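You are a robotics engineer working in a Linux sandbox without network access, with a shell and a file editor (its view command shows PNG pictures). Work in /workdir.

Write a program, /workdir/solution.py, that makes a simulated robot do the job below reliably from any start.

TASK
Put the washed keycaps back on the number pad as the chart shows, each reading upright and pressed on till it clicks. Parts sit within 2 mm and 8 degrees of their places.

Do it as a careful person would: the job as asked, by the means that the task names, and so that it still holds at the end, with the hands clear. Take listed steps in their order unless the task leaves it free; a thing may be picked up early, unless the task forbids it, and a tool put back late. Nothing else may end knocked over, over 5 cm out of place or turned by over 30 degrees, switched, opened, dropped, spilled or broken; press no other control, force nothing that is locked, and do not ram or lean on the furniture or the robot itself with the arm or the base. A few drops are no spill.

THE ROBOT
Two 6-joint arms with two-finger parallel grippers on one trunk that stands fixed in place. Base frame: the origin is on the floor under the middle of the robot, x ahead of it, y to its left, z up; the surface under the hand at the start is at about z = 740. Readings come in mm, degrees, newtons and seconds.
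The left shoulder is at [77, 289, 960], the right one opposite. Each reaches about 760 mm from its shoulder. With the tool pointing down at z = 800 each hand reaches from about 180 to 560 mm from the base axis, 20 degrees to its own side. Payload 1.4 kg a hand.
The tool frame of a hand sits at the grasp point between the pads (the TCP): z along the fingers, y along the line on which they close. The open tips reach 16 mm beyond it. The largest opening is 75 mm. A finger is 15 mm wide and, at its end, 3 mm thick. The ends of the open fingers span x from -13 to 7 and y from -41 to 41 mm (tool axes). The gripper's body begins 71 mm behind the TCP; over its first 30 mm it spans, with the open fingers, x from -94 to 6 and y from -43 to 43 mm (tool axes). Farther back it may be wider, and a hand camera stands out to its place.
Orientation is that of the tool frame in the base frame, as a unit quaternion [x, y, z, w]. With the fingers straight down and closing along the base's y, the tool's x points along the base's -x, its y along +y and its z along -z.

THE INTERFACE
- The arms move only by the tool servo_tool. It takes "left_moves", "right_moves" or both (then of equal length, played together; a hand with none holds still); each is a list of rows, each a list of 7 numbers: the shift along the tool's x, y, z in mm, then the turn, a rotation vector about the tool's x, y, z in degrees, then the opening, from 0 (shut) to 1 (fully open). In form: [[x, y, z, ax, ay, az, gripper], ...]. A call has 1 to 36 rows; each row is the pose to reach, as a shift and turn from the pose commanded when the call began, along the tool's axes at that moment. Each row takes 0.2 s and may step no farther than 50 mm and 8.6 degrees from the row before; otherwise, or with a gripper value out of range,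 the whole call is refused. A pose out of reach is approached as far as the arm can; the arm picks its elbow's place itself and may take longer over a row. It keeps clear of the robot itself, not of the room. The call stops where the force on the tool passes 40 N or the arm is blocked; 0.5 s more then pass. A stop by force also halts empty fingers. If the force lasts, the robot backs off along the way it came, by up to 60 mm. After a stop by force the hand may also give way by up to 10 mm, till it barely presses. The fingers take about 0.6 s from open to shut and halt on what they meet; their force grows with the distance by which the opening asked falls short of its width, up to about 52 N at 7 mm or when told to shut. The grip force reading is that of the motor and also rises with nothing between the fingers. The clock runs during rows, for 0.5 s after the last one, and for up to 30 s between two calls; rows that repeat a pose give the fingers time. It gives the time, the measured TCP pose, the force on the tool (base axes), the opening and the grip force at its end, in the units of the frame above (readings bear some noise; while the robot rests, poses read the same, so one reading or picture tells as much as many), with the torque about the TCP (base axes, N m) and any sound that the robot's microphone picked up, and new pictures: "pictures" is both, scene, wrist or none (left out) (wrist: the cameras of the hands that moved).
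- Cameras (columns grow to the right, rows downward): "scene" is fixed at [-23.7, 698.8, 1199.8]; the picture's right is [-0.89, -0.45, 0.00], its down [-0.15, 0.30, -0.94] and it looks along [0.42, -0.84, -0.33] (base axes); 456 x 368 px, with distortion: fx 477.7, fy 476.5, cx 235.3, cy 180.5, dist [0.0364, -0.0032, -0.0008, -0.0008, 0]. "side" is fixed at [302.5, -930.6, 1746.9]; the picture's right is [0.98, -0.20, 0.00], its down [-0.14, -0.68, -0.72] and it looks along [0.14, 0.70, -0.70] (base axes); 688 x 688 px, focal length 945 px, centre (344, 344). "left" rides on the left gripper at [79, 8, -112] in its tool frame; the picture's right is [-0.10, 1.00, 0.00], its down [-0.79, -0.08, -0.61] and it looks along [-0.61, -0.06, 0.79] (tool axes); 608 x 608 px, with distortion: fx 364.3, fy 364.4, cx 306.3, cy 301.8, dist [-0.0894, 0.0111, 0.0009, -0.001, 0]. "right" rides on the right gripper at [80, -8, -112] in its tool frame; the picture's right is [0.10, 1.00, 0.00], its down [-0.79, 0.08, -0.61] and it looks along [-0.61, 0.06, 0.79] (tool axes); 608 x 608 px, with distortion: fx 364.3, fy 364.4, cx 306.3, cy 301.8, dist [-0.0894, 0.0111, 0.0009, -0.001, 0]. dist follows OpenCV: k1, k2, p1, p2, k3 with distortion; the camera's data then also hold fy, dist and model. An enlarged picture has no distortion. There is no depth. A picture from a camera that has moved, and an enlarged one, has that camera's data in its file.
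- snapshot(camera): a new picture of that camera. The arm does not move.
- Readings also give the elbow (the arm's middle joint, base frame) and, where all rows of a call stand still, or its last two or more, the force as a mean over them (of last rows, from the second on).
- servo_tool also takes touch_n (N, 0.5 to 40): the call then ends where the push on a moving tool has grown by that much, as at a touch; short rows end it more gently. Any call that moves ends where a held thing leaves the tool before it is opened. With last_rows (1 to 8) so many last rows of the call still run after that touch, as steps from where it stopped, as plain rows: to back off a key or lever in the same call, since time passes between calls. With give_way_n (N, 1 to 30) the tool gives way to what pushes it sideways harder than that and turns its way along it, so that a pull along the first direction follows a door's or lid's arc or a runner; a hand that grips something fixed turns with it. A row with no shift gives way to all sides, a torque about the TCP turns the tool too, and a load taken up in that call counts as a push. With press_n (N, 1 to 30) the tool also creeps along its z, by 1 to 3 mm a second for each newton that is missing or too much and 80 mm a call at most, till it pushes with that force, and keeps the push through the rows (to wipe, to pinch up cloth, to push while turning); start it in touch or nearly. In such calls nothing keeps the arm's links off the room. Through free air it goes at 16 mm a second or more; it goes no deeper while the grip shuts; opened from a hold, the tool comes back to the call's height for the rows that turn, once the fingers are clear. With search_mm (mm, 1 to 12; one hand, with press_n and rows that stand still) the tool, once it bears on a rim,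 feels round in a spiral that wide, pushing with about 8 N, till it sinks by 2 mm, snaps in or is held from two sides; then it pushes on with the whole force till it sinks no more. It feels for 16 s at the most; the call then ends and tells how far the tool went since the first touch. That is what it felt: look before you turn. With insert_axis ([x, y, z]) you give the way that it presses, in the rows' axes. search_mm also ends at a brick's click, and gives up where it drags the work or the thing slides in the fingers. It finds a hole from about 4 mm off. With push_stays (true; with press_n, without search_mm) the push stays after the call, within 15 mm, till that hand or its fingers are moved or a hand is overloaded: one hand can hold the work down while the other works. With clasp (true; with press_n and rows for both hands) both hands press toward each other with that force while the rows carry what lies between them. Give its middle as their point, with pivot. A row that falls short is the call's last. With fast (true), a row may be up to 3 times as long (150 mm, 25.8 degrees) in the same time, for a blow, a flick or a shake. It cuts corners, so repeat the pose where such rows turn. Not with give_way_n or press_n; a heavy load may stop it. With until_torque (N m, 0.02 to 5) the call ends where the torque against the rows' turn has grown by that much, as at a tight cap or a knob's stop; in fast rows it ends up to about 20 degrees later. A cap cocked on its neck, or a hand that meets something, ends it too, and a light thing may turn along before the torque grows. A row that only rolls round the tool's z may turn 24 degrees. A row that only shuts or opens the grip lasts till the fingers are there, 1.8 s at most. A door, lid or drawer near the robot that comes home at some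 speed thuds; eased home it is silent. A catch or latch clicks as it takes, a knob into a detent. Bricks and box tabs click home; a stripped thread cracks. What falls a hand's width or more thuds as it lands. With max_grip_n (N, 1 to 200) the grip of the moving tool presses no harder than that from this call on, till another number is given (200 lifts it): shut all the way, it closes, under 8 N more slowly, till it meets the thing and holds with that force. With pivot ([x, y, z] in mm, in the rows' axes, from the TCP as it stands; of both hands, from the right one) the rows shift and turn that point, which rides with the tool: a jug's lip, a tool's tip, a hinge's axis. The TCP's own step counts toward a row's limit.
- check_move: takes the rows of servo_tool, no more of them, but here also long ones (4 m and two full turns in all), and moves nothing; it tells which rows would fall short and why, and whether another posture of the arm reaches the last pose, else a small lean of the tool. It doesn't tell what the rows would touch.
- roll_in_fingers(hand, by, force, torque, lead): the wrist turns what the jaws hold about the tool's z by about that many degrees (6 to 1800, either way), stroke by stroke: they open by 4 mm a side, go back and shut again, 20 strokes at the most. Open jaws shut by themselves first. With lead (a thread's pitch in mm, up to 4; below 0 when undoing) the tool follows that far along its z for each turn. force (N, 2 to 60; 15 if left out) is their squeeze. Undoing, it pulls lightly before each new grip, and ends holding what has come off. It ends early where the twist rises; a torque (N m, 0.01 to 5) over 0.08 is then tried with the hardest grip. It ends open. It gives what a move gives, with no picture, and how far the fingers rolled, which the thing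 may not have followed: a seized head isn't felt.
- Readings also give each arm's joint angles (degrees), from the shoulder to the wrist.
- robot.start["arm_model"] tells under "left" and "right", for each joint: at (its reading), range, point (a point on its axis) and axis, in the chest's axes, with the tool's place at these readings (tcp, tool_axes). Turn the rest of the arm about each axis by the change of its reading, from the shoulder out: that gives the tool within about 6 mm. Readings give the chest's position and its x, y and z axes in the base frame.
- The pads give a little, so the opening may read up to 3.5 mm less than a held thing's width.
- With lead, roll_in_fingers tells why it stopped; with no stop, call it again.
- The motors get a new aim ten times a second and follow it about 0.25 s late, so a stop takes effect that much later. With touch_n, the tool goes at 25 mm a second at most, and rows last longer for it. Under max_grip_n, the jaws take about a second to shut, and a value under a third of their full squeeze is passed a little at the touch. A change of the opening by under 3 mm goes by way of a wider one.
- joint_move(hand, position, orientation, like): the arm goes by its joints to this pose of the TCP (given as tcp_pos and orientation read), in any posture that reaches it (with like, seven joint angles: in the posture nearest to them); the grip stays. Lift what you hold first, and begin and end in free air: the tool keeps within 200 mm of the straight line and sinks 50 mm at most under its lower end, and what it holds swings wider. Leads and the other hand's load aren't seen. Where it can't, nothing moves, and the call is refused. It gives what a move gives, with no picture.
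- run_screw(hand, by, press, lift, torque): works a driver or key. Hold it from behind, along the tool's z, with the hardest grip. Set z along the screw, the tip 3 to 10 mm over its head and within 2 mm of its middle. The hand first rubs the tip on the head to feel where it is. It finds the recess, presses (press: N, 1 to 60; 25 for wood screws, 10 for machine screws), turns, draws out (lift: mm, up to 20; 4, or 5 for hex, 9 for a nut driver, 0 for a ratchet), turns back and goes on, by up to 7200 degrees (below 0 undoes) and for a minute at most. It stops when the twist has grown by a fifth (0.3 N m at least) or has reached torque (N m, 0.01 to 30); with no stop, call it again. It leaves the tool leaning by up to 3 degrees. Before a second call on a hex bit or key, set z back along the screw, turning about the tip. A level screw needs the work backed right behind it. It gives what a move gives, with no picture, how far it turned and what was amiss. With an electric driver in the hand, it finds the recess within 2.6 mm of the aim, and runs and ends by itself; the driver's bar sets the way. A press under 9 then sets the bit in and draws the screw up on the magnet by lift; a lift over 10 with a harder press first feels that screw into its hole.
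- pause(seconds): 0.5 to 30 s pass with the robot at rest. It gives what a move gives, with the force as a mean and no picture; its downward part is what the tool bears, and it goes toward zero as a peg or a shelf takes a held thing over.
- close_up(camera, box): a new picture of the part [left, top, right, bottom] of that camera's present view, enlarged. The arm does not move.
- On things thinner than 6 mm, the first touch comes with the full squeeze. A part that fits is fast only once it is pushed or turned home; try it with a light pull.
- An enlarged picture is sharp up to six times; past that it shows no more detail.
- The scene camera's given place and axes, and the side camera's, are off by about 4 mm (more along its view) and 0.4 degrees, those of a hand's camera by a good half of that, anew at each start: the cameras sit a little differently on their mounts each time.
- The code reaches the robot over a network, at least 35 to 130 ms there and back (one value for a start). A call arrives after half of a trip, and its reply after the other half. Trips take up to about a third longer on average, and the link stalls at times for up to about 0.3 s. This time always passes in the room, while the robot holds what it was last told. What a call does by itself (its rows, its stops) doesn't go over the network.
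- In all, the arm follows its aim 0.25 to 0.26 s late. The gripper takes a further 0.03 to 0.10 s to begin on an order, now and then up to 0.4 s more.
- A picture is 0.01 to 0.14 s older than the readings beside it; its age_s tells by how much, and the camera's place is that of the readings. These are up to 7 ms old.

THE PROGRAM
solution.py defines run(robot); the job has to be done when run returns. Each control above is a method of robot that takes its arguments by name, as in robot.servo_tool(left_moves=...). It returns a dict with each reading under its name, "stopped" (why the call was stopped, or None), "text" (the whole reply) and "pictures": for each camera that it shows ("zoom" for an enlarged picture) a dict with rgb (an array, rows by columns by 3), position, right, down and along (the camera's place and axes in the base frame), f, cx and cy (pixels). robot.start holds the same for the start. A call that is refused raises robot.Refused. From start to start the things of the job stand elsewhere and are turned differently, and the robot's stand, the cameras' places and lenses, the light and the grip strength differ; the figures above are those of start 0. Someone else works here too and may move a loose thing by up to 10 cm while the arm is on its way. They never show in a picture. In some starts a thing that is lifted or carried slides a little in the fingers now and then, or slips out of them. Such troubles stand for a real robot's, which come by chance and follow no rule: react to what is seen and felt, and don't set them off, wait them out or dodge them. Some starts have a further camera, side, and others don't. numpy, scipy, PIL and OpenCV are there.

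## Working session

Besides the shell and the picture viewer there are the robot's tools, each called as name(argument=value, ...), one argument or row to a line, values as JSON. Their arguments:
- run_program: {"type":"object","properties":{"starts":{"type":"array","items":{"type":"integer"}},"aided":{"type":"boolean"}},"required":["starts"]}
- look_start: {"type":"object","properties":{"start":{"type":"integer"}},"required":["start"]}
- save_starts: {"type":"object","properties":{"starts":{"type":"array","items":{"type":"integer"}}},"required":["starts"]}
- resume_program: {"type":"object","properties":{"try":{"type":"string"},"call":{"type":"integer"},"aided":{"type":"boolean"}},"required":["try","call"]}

Start 0 reads:
time: 0.0
left_tcp_pos: [318.8, 102.1, 967.0]
left_orientation: [0.001, 1.0, 0.002, 0.002]
left_contact_force: [0.8, -0.3, -0.6]
left_moment: [-0.04, 0.01, -0.01]
left_width: 75.0
left_grasp_force: 0.2
left_joint angles: [33.3, 19.8, 0.0, 84.2, 76.0, 90.3, 33.2]
left_elbow: [151.0, 240.1, 1208.1]
right_tcp_pos: [335.3, -208.8, 966.9]
right_orientation: [-0.001, 1.0, 0.002, 0.001]
right_contact_force: [0.1, -0.4, 0.0]
right_moment: [0.02, 0.01, 0.01]
right_width: 75.0
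right_grasp_force: 0.1
right_joint angles: [15.9, 13.0, 0.0, 93.1, 73.8, 89.8, 15.7]
right_elbow: [136.0, -278.0, 1217.0]
chest position: [-0.1, 0.0, 960.1]
chest axes: [[1.0, 0.0, 0.0], [0.0, 1.0, 0.0], [0.0, 0.0, 1.0]]
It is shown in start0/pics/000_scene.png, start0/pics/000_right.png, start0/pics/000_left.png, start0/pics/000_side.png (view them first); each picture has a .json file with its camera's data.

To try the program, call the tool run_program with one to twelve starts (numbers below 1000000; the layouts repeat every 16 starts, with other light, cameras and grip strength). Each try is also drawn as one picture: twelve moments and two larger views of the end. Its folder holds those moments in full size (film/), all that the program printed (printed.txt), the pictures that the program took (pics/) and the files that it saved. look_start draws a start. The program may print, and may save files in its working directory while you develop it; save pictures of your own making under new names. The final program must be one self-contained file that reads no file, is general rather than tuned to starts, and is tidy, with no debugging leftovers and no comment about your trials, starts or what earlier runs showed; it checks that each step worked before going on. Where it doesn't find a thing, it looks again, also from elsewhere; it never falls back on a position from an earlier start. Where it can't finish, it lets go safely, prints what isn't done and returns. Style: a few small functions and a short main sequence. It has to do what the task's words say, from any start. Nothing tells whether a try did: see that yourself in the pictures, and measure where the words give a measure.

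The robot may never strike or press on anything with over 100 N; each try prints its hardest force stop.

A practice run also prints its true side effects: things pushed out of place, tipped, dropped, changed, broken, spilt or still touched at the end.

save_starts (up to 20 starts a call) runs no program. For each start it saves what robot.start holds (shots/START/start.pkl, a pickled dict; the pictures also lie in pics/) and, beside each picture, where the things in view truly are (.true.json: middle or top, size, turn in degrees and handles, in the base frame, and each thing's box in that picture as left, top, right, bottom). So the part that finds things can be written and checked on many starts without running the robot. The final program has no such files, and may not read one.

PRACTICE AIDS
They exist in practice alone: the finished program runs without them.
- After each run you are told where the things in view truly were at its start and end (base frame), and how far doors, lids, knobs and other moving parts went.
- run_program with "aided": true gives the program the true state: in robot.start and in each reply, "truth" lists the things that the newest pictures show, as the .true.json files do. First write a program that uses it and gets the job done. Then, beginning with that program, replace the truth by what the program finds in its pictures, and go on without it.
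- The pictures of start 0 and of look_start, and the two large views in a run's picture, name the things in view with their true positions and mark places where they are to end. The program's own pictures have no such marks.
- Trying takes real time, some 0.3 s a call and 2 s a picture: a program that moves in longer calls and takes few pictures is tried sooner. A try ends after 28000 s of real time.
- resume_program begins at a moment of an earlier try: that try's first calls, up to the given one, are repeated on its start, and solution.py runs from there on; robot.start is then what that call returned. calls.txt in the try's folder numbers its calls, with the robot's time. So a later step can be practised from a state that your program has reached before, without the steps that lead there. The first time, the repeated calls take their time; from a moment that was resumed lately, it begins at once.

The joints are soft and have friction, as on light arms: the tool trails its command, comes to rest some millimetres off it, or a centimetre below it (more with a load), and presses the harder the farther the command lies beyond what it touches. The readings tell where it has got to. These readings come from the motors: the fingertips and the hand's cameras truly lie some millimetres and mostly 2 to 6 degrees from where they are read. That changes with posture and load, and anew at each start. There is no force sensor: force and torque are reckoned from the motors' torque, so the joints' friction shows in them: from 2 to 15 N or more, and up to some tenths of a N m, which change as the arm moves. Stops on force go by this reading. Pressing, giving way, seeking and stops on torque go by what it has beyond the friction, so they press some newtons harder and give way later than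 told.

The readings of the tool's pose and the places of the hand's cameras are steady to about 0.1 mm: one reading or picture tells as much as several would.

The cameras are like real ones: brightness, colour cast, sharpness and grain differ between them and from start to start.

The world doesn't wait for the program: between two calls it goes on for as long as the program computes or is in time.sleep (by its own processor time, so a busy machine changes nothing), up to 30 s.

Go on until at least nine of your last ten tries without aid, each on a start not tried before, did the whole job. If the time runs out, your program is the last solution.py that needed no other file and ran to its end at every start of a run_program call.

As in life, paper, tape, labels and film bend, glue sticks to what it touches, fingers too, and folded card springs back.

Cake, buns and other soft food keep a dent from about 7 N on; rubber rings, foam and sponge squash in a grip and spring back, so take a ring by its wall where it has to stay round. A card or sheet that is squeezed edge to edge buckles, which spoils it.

```bash
cd /workdir; ls -laR . | head -50; cat start0/pics/*.json; nproc; free -g; python3 -V; pip list 2>/dev/null
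```

```text
.:
total 16
drwxr-xr-x  4 agent agent 4096 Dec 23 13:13 .
drwxr-xr-x 22 root  root  4096 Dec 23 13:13 ..
drwxr-xr-x  2 agent agent 4096 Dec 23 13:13 pics
drwxr-xr-x  3 agent agent 4096 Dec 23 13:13 start0

./pics:
total 8
drwxr-xr-x 2 agent agent 4096 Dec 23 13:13 .
drwxr-xr-x 4 agent agent 4096 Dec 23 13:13 ..

./start0:
total 12
drwxr-xr-x 3 agent agent 4096 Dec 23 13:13 .
drwxr-xr-x 4 agent agent 4096 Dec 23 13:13 ..
drwxr-xr-x 2 agent agent 4096 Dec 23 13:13 pics

./start0/pics:
total 1768
drwxr-xr-x 2 agent agent   4096 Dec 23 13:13 .
drwxr-xr-x 3 agent agent   4096 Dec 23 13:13 ..
-rw-r--r-- 1 agent agent    275 Jan  1  1970 000_left.json
-rw-r--r-- 1 agent agent 459532 Jan  1  1970 000_left.png
-rw-r--r-- 1 agent agent    274 Jan  1  1970 000_right.json
-rw-r--r-- 1 agent agent 464475 Jan  1  1970 000_right.png
-rw-r--r-- 1 agent agent    275 Jan  1  1970 000_scene.json
-rw-r--r-- 1 agent agent 242359 Jan  1  1970 000_scene.png
-rw-r--r-- 1 agent agent    196 Jan  1  1970 000_side.json
-rw-r--r-- 1 agent agent 608454 Jan  1  1970 000_side.png
{"position": [240.0, 109.3, 1079.1], "right": [0.0989, 0.9951, 0.0039], "down": [0.7857, -0.0804, 0.6135], "along": [0.6107, -0.0576, -0.7898], "f": 364.3, "cx": 306.3, "cy": 301.8, "fy": 364.4, "dist": [-0.0894, 0.0111, 0.0009, -0.001, 0], "model": "radial", "age_s": 0.051}{"position": [255.3, -216.2, 1078.4], "right": [-0.0998, 0.995, 0.0044], "down": [0.7861, 0.0762, 0.6134], "along": [0.6099, 0.0646, -0.7898], "f": 364.3, "cx": 306.3, "cy": 301.8, "fy": 364.4, "dist": [-0.0894, 0.0111, 0.0009, -0.001, 0], "model": "radial", "age_s": 0.032}{"position": [-23.7, 698.8, 1199.8], "right": [-0.8945, -0.447, 0.0], "down": [-0.1487, 0.2976, -0.943], "along": [0.4216, -0.8436, -0.3327], "f": 477.7, "cx": 235.3, "cy":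 180.5, "fy": 476.5, "dist": [0.0364, -0.0032, -0.0008, -0.0008, 0], "model": "radial", "age_s": 0.031}{"position": [302.5, -930.6, 1746.9], "right": [0.9803, -0.1975, 0.0], "down": [-0.1377, -0.6832, -0.7171], "along": [0.1417, 0.703, -0.6969], "f": 945.1, "cx": 344.0, "cy": 344.0, "age_s": 0.049}2
               total        used        free      shared  buff/cache   available
Mem:               3           0           3           0           0           3
Swap:              0           0           0
Python 3.13.15
```

View /workdir/start0/pics/000_scene.png

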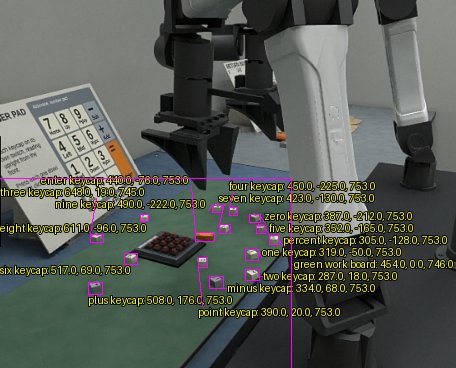

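View /workdir/start0/pics/000_right.png

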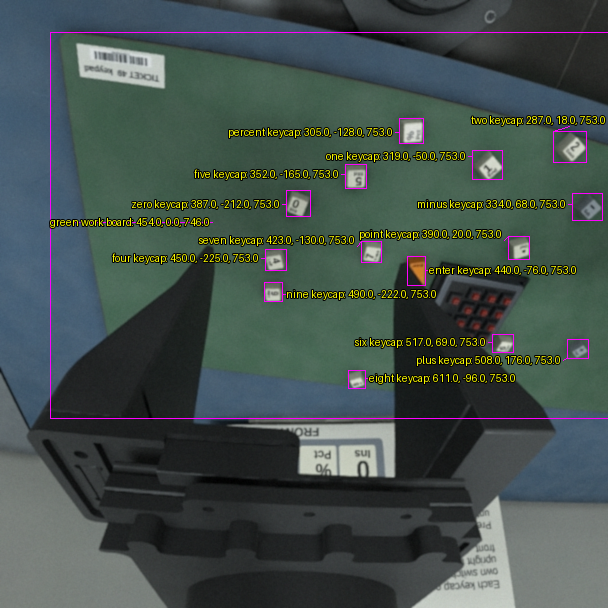

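View /workdir/start0/pics/000_left.png

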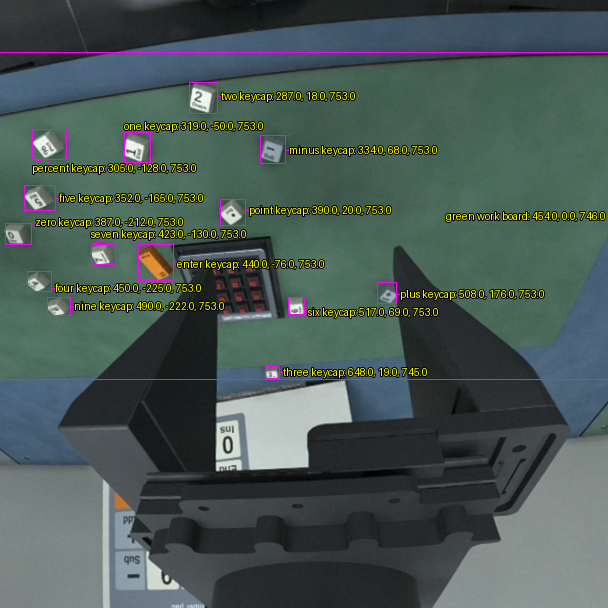

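View /workdir/start0/pics/000_side.png

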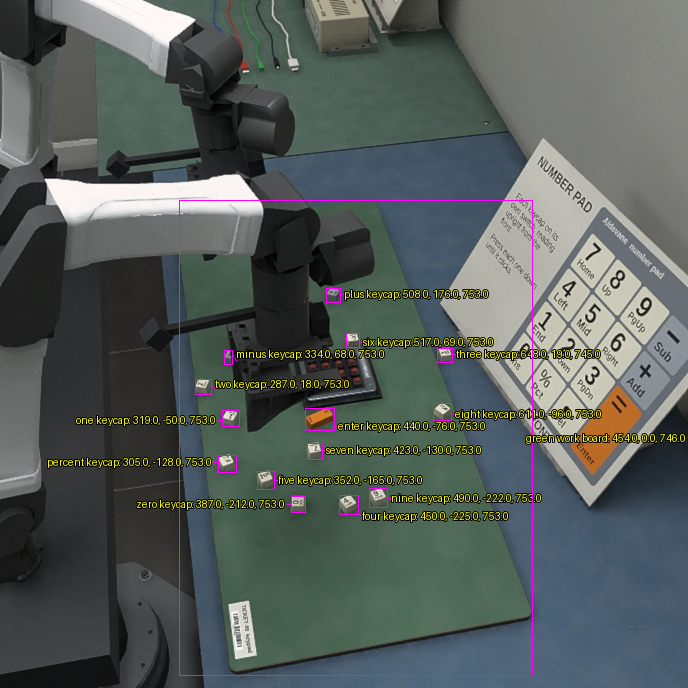

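save_starts(
  starts=[0,1,2,3,4,5,6,7,8,9,10,11,12,13,14,15],
)

```text
shots/0: start.pkl, pics/000_scene.true.json, pics/000_right.true.json, pics/000_left.true.json, pics/000_side.true.json
shots/1: start.pkl, pics/000_scene.true.json, pics/000_right.true.json, pics/000_left.true.json, pics/000_side.true.json
shots/2: start.pkl, pics/000_scene.true.json, pics/000_right.true.json, pics/000_left.true.json, pics/000_side.true.json
shots/3: start.pkl, pics/000_scene.true.json, pics/000_right.true.json, pics/000_left.true.json, pics/000_side.true.json
shots/4: start.pkl, pics/000_scene.true.json, pics/000_right.true.json, pics/000_left.true.json, pics/000_side.true.json
shots/5: start.pkl, pics/000_scene.true.json, pics/000_right.true.json, pics/000_left.true.json, pics/000_side.true.json
shots/6: start.pkl, pics/000_scene.true.json, pics/000_right.true.json, pics/000_left.true.json, pics/000_side.true.json
shots/7: start.pkl, pics/000_scene.true.json, pics/000_right.true.json, pics/000_left.true.json, pics/000_side.true.json
shots/8: start.pkl, pics/000_scene.true.json, pics/000_right.true.json, pics/000_left.true.json, pics/000_side.true.json
shots/9: start.pkl, pics/000_scene.true.json, pics/000_right.true.json, pics/000_left.true.json, pics/000_side.true.json
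shots/10: start.pkl, pics/000_scene.true.json, pics/000_right.true.json, pics/000_left.true.json, pics/000_side.true.json
shots/11: start.pkl, pics/000_scene.true.json, pics/000_right.true.json, pics/000_left.true.json, pics/000_side.true.json
shots/12: start.pkl, pics/000_scene.true.json, pics/000_right.true.json, pics/000_left.true.json, pics/000_side.true.json
shots/13: start.pkl, pics/000_scene.true.json, pics/000_right.true.json, pics/000_left.true.json, pics/000_side.true.json
shots/14: start.pkl, pics/000_scene.true.json, pics/000_right.true.json, pics/000_left.true.json, pics/000_side.true.json
shots/15: start.pkl, pics/000_scene.true.json, pics/000_right.true.json, pics/000_left.true.json, pics/000_side.true.json
```

```bash
cd /workdir; mkdir -p v; python3 -c "
import pickle,json,glob,numpy as np,cv2
ims=[];sides=[]
for s in range(16):
    d=pickle.load(open(f'shots/{s}/start.pkl','rb'))
    th={}
    for f in glob.glob(f'shots/{s}/pics/*.true.json'):
        for t in json.load(open(f))['things']: th[t['name']]=t
    print('==',s,d['left_tcp_pos'],d['right_tcp_pos'],d['chest position'],{c:(p['rgb'].shape,p['f'],p['position'].tolist()) for c,p in d['pictures'].items()})
    print('; '.join(f\"{n.replace(' keycap','')} {[int(x) for x in t['centre']]} {t['yaw']:.0f} t{t['tilt']}\"+(str(t['size']) if t['size']!=[18,18,11] else '') for n,t in th.items()))
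    sides.append(cv2.resize(d['pictures']['side']['rgb'],(688,688)))
for k in range(4):
    g=np.vstack([np.hstack(sides[4*k:4*k+2]),np.hstack(sides[4*k+2:4*k+4])])
    cv2.imwrite(f'v/sides{k}.png',g[...,::-1])
"
```

```text
== 0 [318.8, 102.1, 967.0] [335.3, -208.8, 966.9] [-0.1, 0.0, 960.1] {'scene': ((368, 456, 3), 477.7, [-23.7, 698.8, 1199.8]), 'right': ((608, 608, 3), 364.3, [255.3, -216.2, 1078.4]), 'left': ((608, 608, 3), 364.3, [240.0, 109.3, 1079.1]), 'side': ((688, 688, 3), 945.1, [302.5, -930.6, 1746.9])}
seven [423, -130, 753] -178 t0; eight [611, -96, 753] -146 t0; nine [490, -222, 753] 11 t0; minus [334, 68, 753] 66 t0; four [450, -225, 753] 21 t0; five [352, -165, 753] -78 t0; six [517, 69, 753] -180 t0; plus [508, 176, 753] 57 t0; one [319, -50, 753] 150 t0; two [287, 18, 753] 65 t0; three [648, 19, 745] 88 t0; enter [440, -76, 753] -71 t0[18.0, 37.0, 11.0]; zero [387, -212, 753] 79 t0; percent [305, -128, 753] -164 t0; point [390, 20, 753] -59 t0; green work board [454, 0, 746] -90 t0[840.0, 356.0, 13.0]
== 1 [335.9, 207.6, 966.9] [278.5, -433.8, 965.3] [-0.0, 0.2, 960.0] {'scene': ((368, 456, 3), 502.7, [27.8, 726.8, 1071.4]), 'right': ((608, 608, 3), 364.3, [200.4, -441.0, 1077.1]), 'left': ((608, 608, 3), 364.3, [254.9, 215.3, 1079.3]), 'side': ((688, 688, 3), 852.1, [626.0, -598.1, 1574.6])}
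seven [334, 149, 753] -90 t0; eight [316, 274, 753] 159 t0; nine [499, 293, 753] 52 t0; minus [480, 329, 753] 2 t0; four [577, 54, 753] 86 t0; five [335, -106, 753] 122 t0; six [574, -151, 753] 55 t0; plus [510, 217, 753] -103 t0; one [585, 153, 753] 164 t0; two [611, 89, 753] 30 t0; three [415, -88, 753] 7 t0; enter [327, 106, 753] -101 t0[18.0, 37.0, 11.0]; zero [529, -124, 753] -10 t0; percent [395, 32, 753] -29 t0; point [324, 45, 753] -65 t0; green work board [454, 100, 746] -90 t0[840.0, 356.0, 13.0]
== 2 [293.4, 266.1, 1028.2] [272.5, -15.9, 967.0] [0.0, 0.2, 959.8] {'scene': ((368, 456, 3), 496.4, [336.0, -792.4, 1178.4]), 'right': ((608, 608, 3), 364.3, [193.7, -25.8, 1078.7]), 'left': ((608, 608, 3), 364.3, [212.2, 273.1, 1140.2]), 'side': ((688, 688, 3), 879.7, [199.0, 833.2, 1354.2])}
seven [307, -134, 753] 145 t0; eight [264, -58, 753] -155 t0; nine [394, -79, 753] -168 t0; minus [258, 38, 753] 99 t0; four [461, 141, 753] -105 t0; five [296, 133, 753] 161 t0; six [547, 147, 753] 42 t0; plus [236, 86, 753] 151 t0; one [551, 92, 753] -132 t0; two [458, 306, 753] 96 t0; three [340, 27, 753] -113 t0; enter [308, -47, 753] -159 t0[18.0, 37.0, 11.0]; zero [356, 255, 753] 147 t0; percent [569, -16, 753] 140 t0; point [499, 141, 753] 35 t0; green work board [404, 50, 746] -90 t0[840.0, 356.0, 13.0]
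== 3 [319.0, 101.4, 966.8] [295.9, -152.3, 1020.1] [0.0, 0.0, 960.0] {'scene': ((368, 456, 3), 502.7, [345.3, -853.4, 1138.0]), 'right': ((608, 608, 3), 364.3, [217.7, -159.9, 1132.2]), 'left': ((608, 608, 3), 364.3, [239.5, 108.3, 1078.9]), 'side': ((688, 688, 3), 815.3, [757.6, 593.0, 1332.0])}
seven [343, -215, 753] -166 t0; eight [251, 76, 753] -30 t0; nine [292, 136, 753] -70 t0; minus [609, 67, 745] 179 t0; four [511, -73, 753] 168 t0; five [299, 172, 753] -17 t0; six [260, -43, 753] 33 t0; plus [345, -26, 753] -172 t0; one [273, -180, 753] 58 t0; two [442, 70, 753] -3 t0; three [549, -120, 753] -47 t0; enter [346, 162, 753] -65 t0[18.0, 37.0, 11.0]; zero [412, -198, 753] 0 t0; percent [426, -156, 753] -85 t0; point [601, -82, 745] -57 t0; number pad [429, 0, 759] -90 t0[92.0, 100.0, 23.0]
== 4 [350.3, 181.1, 966.8] [256.3, -96.1, 1007.4] [0.0, 0.1, 960.0] {'scene': ((368, 456, 3), 502.7, [-120.7, -1005.3, 1381.5]), 'right': ((608, 608, 3), 364.3, [176.3, -105.2, 1118.8]), 'left': ((608, 608, 3), 364.3, [270.0, 190.5, 1079.4]), 'side': ((688, 688, 3), 911.6, [90.3, 644.6, 1324.7])}
seven [594, -10, 753] 121 t0; eight [526, 208, 753] -25 t0; nine [340, -64, 753] -170 t0; minus [580, 152, 753] -153 t0; four [337, -237, 753] -43 t0; five [475, -272, 753] 127 t0; six [482, 112, 753] 1 t0; plus [385, -128, 753] 82 t0; one [389, -252, 753] 6 t0; two [337, 142, 753] 131 t0; three [430, -153, 753] -35 t0; enter [659, 65, 745] -180 t0[18.0, 37.0, 11.0]; zero [390, 55, 753] 134 t0; percent [531, 146, 753] 5 t0; point [612, -265, 753] -70 t0; green work board [454, -50, 746] -90 t0[840.0, 356.0, 13.0]
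== 5 [313.8, 240.9, 1004.7] [282.8, -427.2, 963.6] [-0.0, -0.1, 959.8] {'scene': ((368, 456, 3), 394.9, [102.1, 711.6, 1180.0]), 'right': ((608, 608, 3), 364.3, [202.4, -433.6, 1075.8]), 'left': ((608, 608, 3), 364.3, [234.6, 248.7, 1116.9]), 'side': ((688, 688, 3), 937.0, [513.9, -667.4, 1544.2])}
seven [525, 223, 753] -178 t0; eight [232, 119, 753] 18 t0; nine [505, 32, 753] 174 t0; minus [311, 207, 753] 93 t0; four [539, -92, 750] 99 t41; five [180, 114, 753] -61 t0; six [244, -226, 753] -118 t0; plus [392, -97, 753] 89 t0; one [252, -89, 753] 33 t0; two [498, 161, 753] 145 t0; three [555, -173, 745] 93 t0; enter [250, -28, 753] -95 t0[18.0, 37.0, 11.0]; zero [469, 25, 753] -161 t0; percent [501, -219, 753] 19 t0; point [491, -121, 753] 108 t0; number pad [379, 0, 759] -90 t0[92.0, 100.0, 23.0]
== 6 [302.9, 139.4, 1017.6] [349.8, -182.7, 967.0] [-0.1, 0.1, 959.9] {'scene': ((368, 456, 3), 502.7, [75.4, 687.9, 1193.3]), 'right': ((608, 608, 3), 364.3, [270.3, -190.1, 1078.8]), 'left': ((608, 608, 3), 364.3, [224.4, 148.1, 1129.6]), 'side': ((688, 688, 3), 945.1, [700.7, 764.4, 1679.1])}
seven [311, 134, 753] -79 t0; eight [298, -43, 753] 118 t0; nine [454, 14, 753] 130 t0; minus [529, -162, 753] -108 t0; four [344, -223, 753] 152 t0; five [207, 35, 753] 147 t0; six [376, -103, 753] -107 t0; plus [292, 205, 753] 178 t0; one [458, -191, 753] -61 t0; two [517, -110, 753] 31 t0; three [558, 176, 745] -46 t0; enter [255, 45, 753] -179 t0[18.0, 37.0, 11.0]; zero [493, 98, 753] -113 t0; percent [501, -216, 753] -171 t0; point [356, 206, 753] -5 t0; number pad [379, 0, 759] -90 t0[92.0, 100.0, 23.0]
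== 7 [268.8, 49.5, 967.1] [332.7, -213.8, 966.6] [-0.2, -0.1, 959.9] {'scene': ((368, 456, 3), 486.3, [166.4, 599.3, 1150.8]), 'right': ((608, 608, 3), 364.3, [252.0, -222.3, 1078.3]), 'left': ((608, 608, 3), 364.3, [188.8, 58.6, 1079.5]), 'side': ((688, 688, 3), 889.5, [722.2, 406.7, 1501.2])}
seven [473, -177, 753] 121 t0; eight [389, -35, 753] 10 t0; nine [559, -39, 753] -21 t0; minus [513, 80, 753] -58 t0; four [292, -306, 753] 20 t0; five [528, -252, 753] -11 t0; six [519, -326, 753] 177 t0; plus [660, -195, 745] -174 t180; one [333, -187, 753] 179 t0; two [556, -151, 753] -146 t0; three [423, -179, 753] 170 t0; enter [323, -58, 753] 109 t0[18.0, 37.0, 11.0]; zero [640, -146, 750] -105 t44; percent [445, 134, 753] 163 t0; point [359, -106, 753] 32 t0; green work board [454, -100, 746] -90 t0[840.0, 356.0, 13.0]
== 8 [254.0, 471.6, 967.2] [314.1, -114.9, 986.9] [0.2, 0.1, 960.0] {'scene': ((368, 456, 3), 465.8, [564.2, 371.2, 1762.4]), 'right': ((608, 608, 3), 364.3, [233.9, -122.0, 1098.2]), 'left': ((608, 608, 3), 364.3, [175.5, 478.2, 1079.4]), 'side': ((688, 688, 3), 945.1, [672.5, 1122.6, 1566.4])}
seven [596, 129, 753] 135 t0; eight [571, 208, 753] 117 t0; nine [354, 40, 753] -92 t0; minus [550, 52, 753] 168 t0; four [262, -68, 753] -104 t0; five [523, 131, 753] 124 t0; six [447, 192, 753] 48 t0; plus [427, 123, 753] 79 t0; one [390, 12, 753] 56 t0; two [604, -160, 750] -114 t46; three [383, 69, 753] 27 t0; enter [490, 169, 753] -133 t0[18.0, 37.0, 11.0]; zero [414, -50, 753] 65 t0; percent [498, -174, 753] 153 t0; point [510, -248, 752] -179 t39; number pad [515, -21, 759] -135 t0[92.0, 100.0, 23.0]
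== 9 [278.0, 437.3, 964.7] [239.6, -484.7, 966.6] [-0.0, -0.2, 960.2] {'scene': ((368, 456, 3), 502.7, [685.8, 785.2, 1211.7]), 'right': ((608, 608, 3), 364.3, [159.4, -490.2, 1078.6]), 'left': ((608, 608, 3), 364.3, [200.3, 445.1, 1077.6]), 'side': ((688, 688, 3), 703.8, [207.3, 525.4, 1651.5])}
seven [287, -167, 753] -104 t0; eight [447, 191, 753] -41 t0; nine [340, -257, 753] 136 t0; minus [605, 163, 753] -140 t0; four [596, -112, 753] 86 t0; five [578, -306, 753] 100 t0; six [378, 81, 753] -62 t0; plus [611, -233, 753] 136 t0; one [325, -41, 753] -124 t0; two [454, -194, 753] 22 t0; three [392, -105, 753] -76 t0; enter [617, 91, 753] 89 t0[18.0, 37.0, 11.0]; zero [406, -149, 753] -105 t0; percent [283, -207, 753] -25 t0; point [484, 161, 753] 75 t0
== 10 [294.7, 336.5, 966.8] [272.5, -27.3, 967.2] [-0.0, -0.1, 960.0] {'scene': ((368, 456, 3), 502.7, [221.2, -1045.2, 1367.9]), 'right': ((608, 608, 3), 364.3, [191.4, -37.0, 1078.4]), 'left': ((608, 608, 3), 364.3, [214.2, 345.2, 1079.1]), 'side': ((688, 688, 3), 797.1, [579.1, -448.4, 1545.8])}
seven [304, 113, 753] -155 t0; eight [393, -133, 753] -174 t0; nine [510, 25, 753] -55 t0; minus [493, 223, 753] 8 t0; four [246, -196, 753] 10 t0; five [257, 28, 753] 173 t0; six [499, 79, 753] -112 t0; plus [234, -14, 753] 35 t0; one [331, 151, 753] -45 t0; two [205, 117, 753] -92 t0; three [522, -35, 753] -121 t0; enter [227, 239, 753] -43 t0[18.0, 37.0, 11.0]; zero [314, 271, 753] -27 t0; percent [297, -165, 753] -180 t0; point [367, 275, 753] -94 t0; number pad [379, 50, 759] -90 t0[92.0, 100.0, 23.0]
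== 11 [272.1, 25.5, 967.3] [350.7, -236.6, 967.3] [-0.0, 0.2, 960.1] {'scene': ((368, 456, 3), 448.8, [213.8, 664.8, 1087.3]), 'right': ((608, 608, 3), 364.3, [272.2, -245.1, 1079.1]), 'left': ((608, 608, 3), 364.3, [191.4, 33.5, 1079.3]), 'side': ((688, 688, 3), 945.1, [584.2, 847.3, 1547.7])}
seven [545, -131, 745] 12 t0; eight [239, -1, 753] -156 t0; nine [282, 142, 753] 175 t0; minus [455, -216, 753] -69 t0; four [415, -346, 753] 74 t0; five [333, -360, 753] -19 t0; six [361, -176, 753] -151 t0; plus [397, 3, 753] -20 t0; one [298, -97, 753] 11 t0; two [431, 129, 753] -28 t0; three [458, -133, 753] 132 t0; enter [242, -148, 753] 12 t0[18.0, 37.0, 11.0]; zero [262, -75, 753] -22 t0; percent [306, -62, 753] 100 t0; point [537, 69, 751] -33 t33; number pad [379, -100, 759] -90 t0[92.0, 100.0, 23.0]
== 12 [322.0, 229.4, 966.9] [320.3, -95.8, 967.0] [0.1, 0.0, 959.9] {'scene': ((368, 456, 3), 450.1, [164.3, -730.6, 1211.0]), 'right': ((608, 608, 3), 364.3, [241.0, -103.0, 1078.3]), 'left': ((608, 608, 3), 364.3, [243.5, 236.2, 1078.9]), 'side': ((688, 688, 3), 787.8, [798.6, -626.9, 1331.2])}
seven [364, 81, 753] 27 t0; eight [624, -28, 753] -20 t0; nine [409, 212, 753] -112 t0; minus [646, 89, 745] -80 t0; four [313, 151, 753] 59 t0; five [520, -204, 753] -158 t0; six [570, -19, 753] 5 t0; plus [637, 140, 751] -115 t32; one [408, -149, 753] -57 t0; two [404, 92, 753] -72 t0; three [342, -55, 753] 103 t0; enter [590, 49, 753] 166 t0[18.0, 37.0, 11.0]; zero [412, 131, 753] -127 t0; percent [412, -103, 753] 66 t0; point [304, -22, 753] -165 t0; green work board [454, 50, 746] -90 t0[840.0, 356.0, 13.0]
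== 13 [323.0, 228.4, 1016.9] [267.1, -63.1, 966.9] [-0.0, -0.1, 960.1] {'scene': ((368, 456, 3), 502.7, [127.1, 820.1, 1084.8]), 'right': ((608, 608, 3), 364.3, [185.4, -72.2, 1078.1]), 'left': ((608, 608, 3), 364.3, [242.9, 237.8, 1128.9]), 'side': ((688, 688, 3), 812.8, [719.2, 157.7, 1705.1])}
seven [631, 84, 753] -90 t0; eight [281, 67, 753] 6 t0; nine [376, 101, 753] 11 t0; minus [366, 272, 753] -83 t0; four [313, -163, 753] -16 t0; five [514, -207, 753] 116 t0; six [341, -203, 753] 75 t0; plus [350, -142, 753] 102 t0; one [548, -166, 753] -89 t0; two [534, 240, 753] 95 t0; three [625, 23, 753] -7 t0; enter [341, 169, 753] -111 t0[18.0, 37.0, 11.0]; zero [290, 150, 753] 9 t0; percent [487, 243, 753] 33 t0; point [644, 174, 745] 167 t0; green work board [454, 50, 746] -90 t0[840.0, 356.0, 13.0]
== 14 [302.8, 143.3, 967.0] [307.0, -133.7, 967.1] [0.1, 0.1, 960.1] {'scene': ((368, 456, 3), 423.8, [94.7, 731.5, 1166.7]), 'right': ((608, 608, 3), 364.3, [225.5, -141.2, 1078.4]), 'left': ((608, 608, 3), 364.3, [223.6, 151.9, 1079.1]), 'side': ((688, 688, 3), 796.4, [770.2, -514.6, 1512.6])}
seven [276, 18, 753] -103 t0; eight [243, -60, 753] -97 t0; nine [597, -8, 748] -163 t99; minus [594, 66, 749] 61 t31; four [230, -200, 753] -10 t0; five [492, 31, 753] -138 t0; six [545, -22, 753] 157 t0; plus [551, -162, 753] 160 t0; one [430, -261, 753] -171 t0; two [317, 131, 753] -165 t0; three [509, -19, 753] 7 t0; enter [585, 159, 753] 50 t22[18.0, 37.0, 11.0]; zero [579, -229, 753] 129 t0; percent [288, -247, 753] 80 t0; point [384, 52, 753] 6 t0; green work board [404, -50, 746] -90 t0[840.0, 356.0, 13.0]
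== 15 [332.1, 213.6, 967.0] [318.3, -102.4, 967.1] [0.1, 0.0, 960.0] {'scene': ((368, 456, 3), 447.1, [384.9, 736.5, 1118.4]), 'right': ((608, 608, 3), 364.3, [237.0, -110.8, 1078.4]), 'left': ((608, 608, 3), 364.3, [252.9, 223.4, 1079.6]), 'side': ((688, 688, 3), 822.8, [736.7, 352.7, 1557.4])}
seven [616, 124, 753] 88 t0; eight [455, -160, 753] -10 t0; nine [470, 204, 753] -179 t0; minus [439, 153, 753] -22 t0; four [356, -272, 753] 170 t0; five [496, -154, 753] 159 t0; six [436, 62, 753] 27 t0; plus [383, 18, 753] -160 t0; one [638, -11, 751] 69 t42; two [555, 152, 753] -88 t0; three [382, -230, 753] 23 t0; enter [571, 207, 753] -8 t0[18.0, 37.0, 11.0]; zero [554, -173, 753] -131 t0; percent [349, 129, 753] 84 t0; point [395, -82, 753] 45 t0; green work board [454, -50, 746] -90 t0[840.0, 356.0, 13.0]
```

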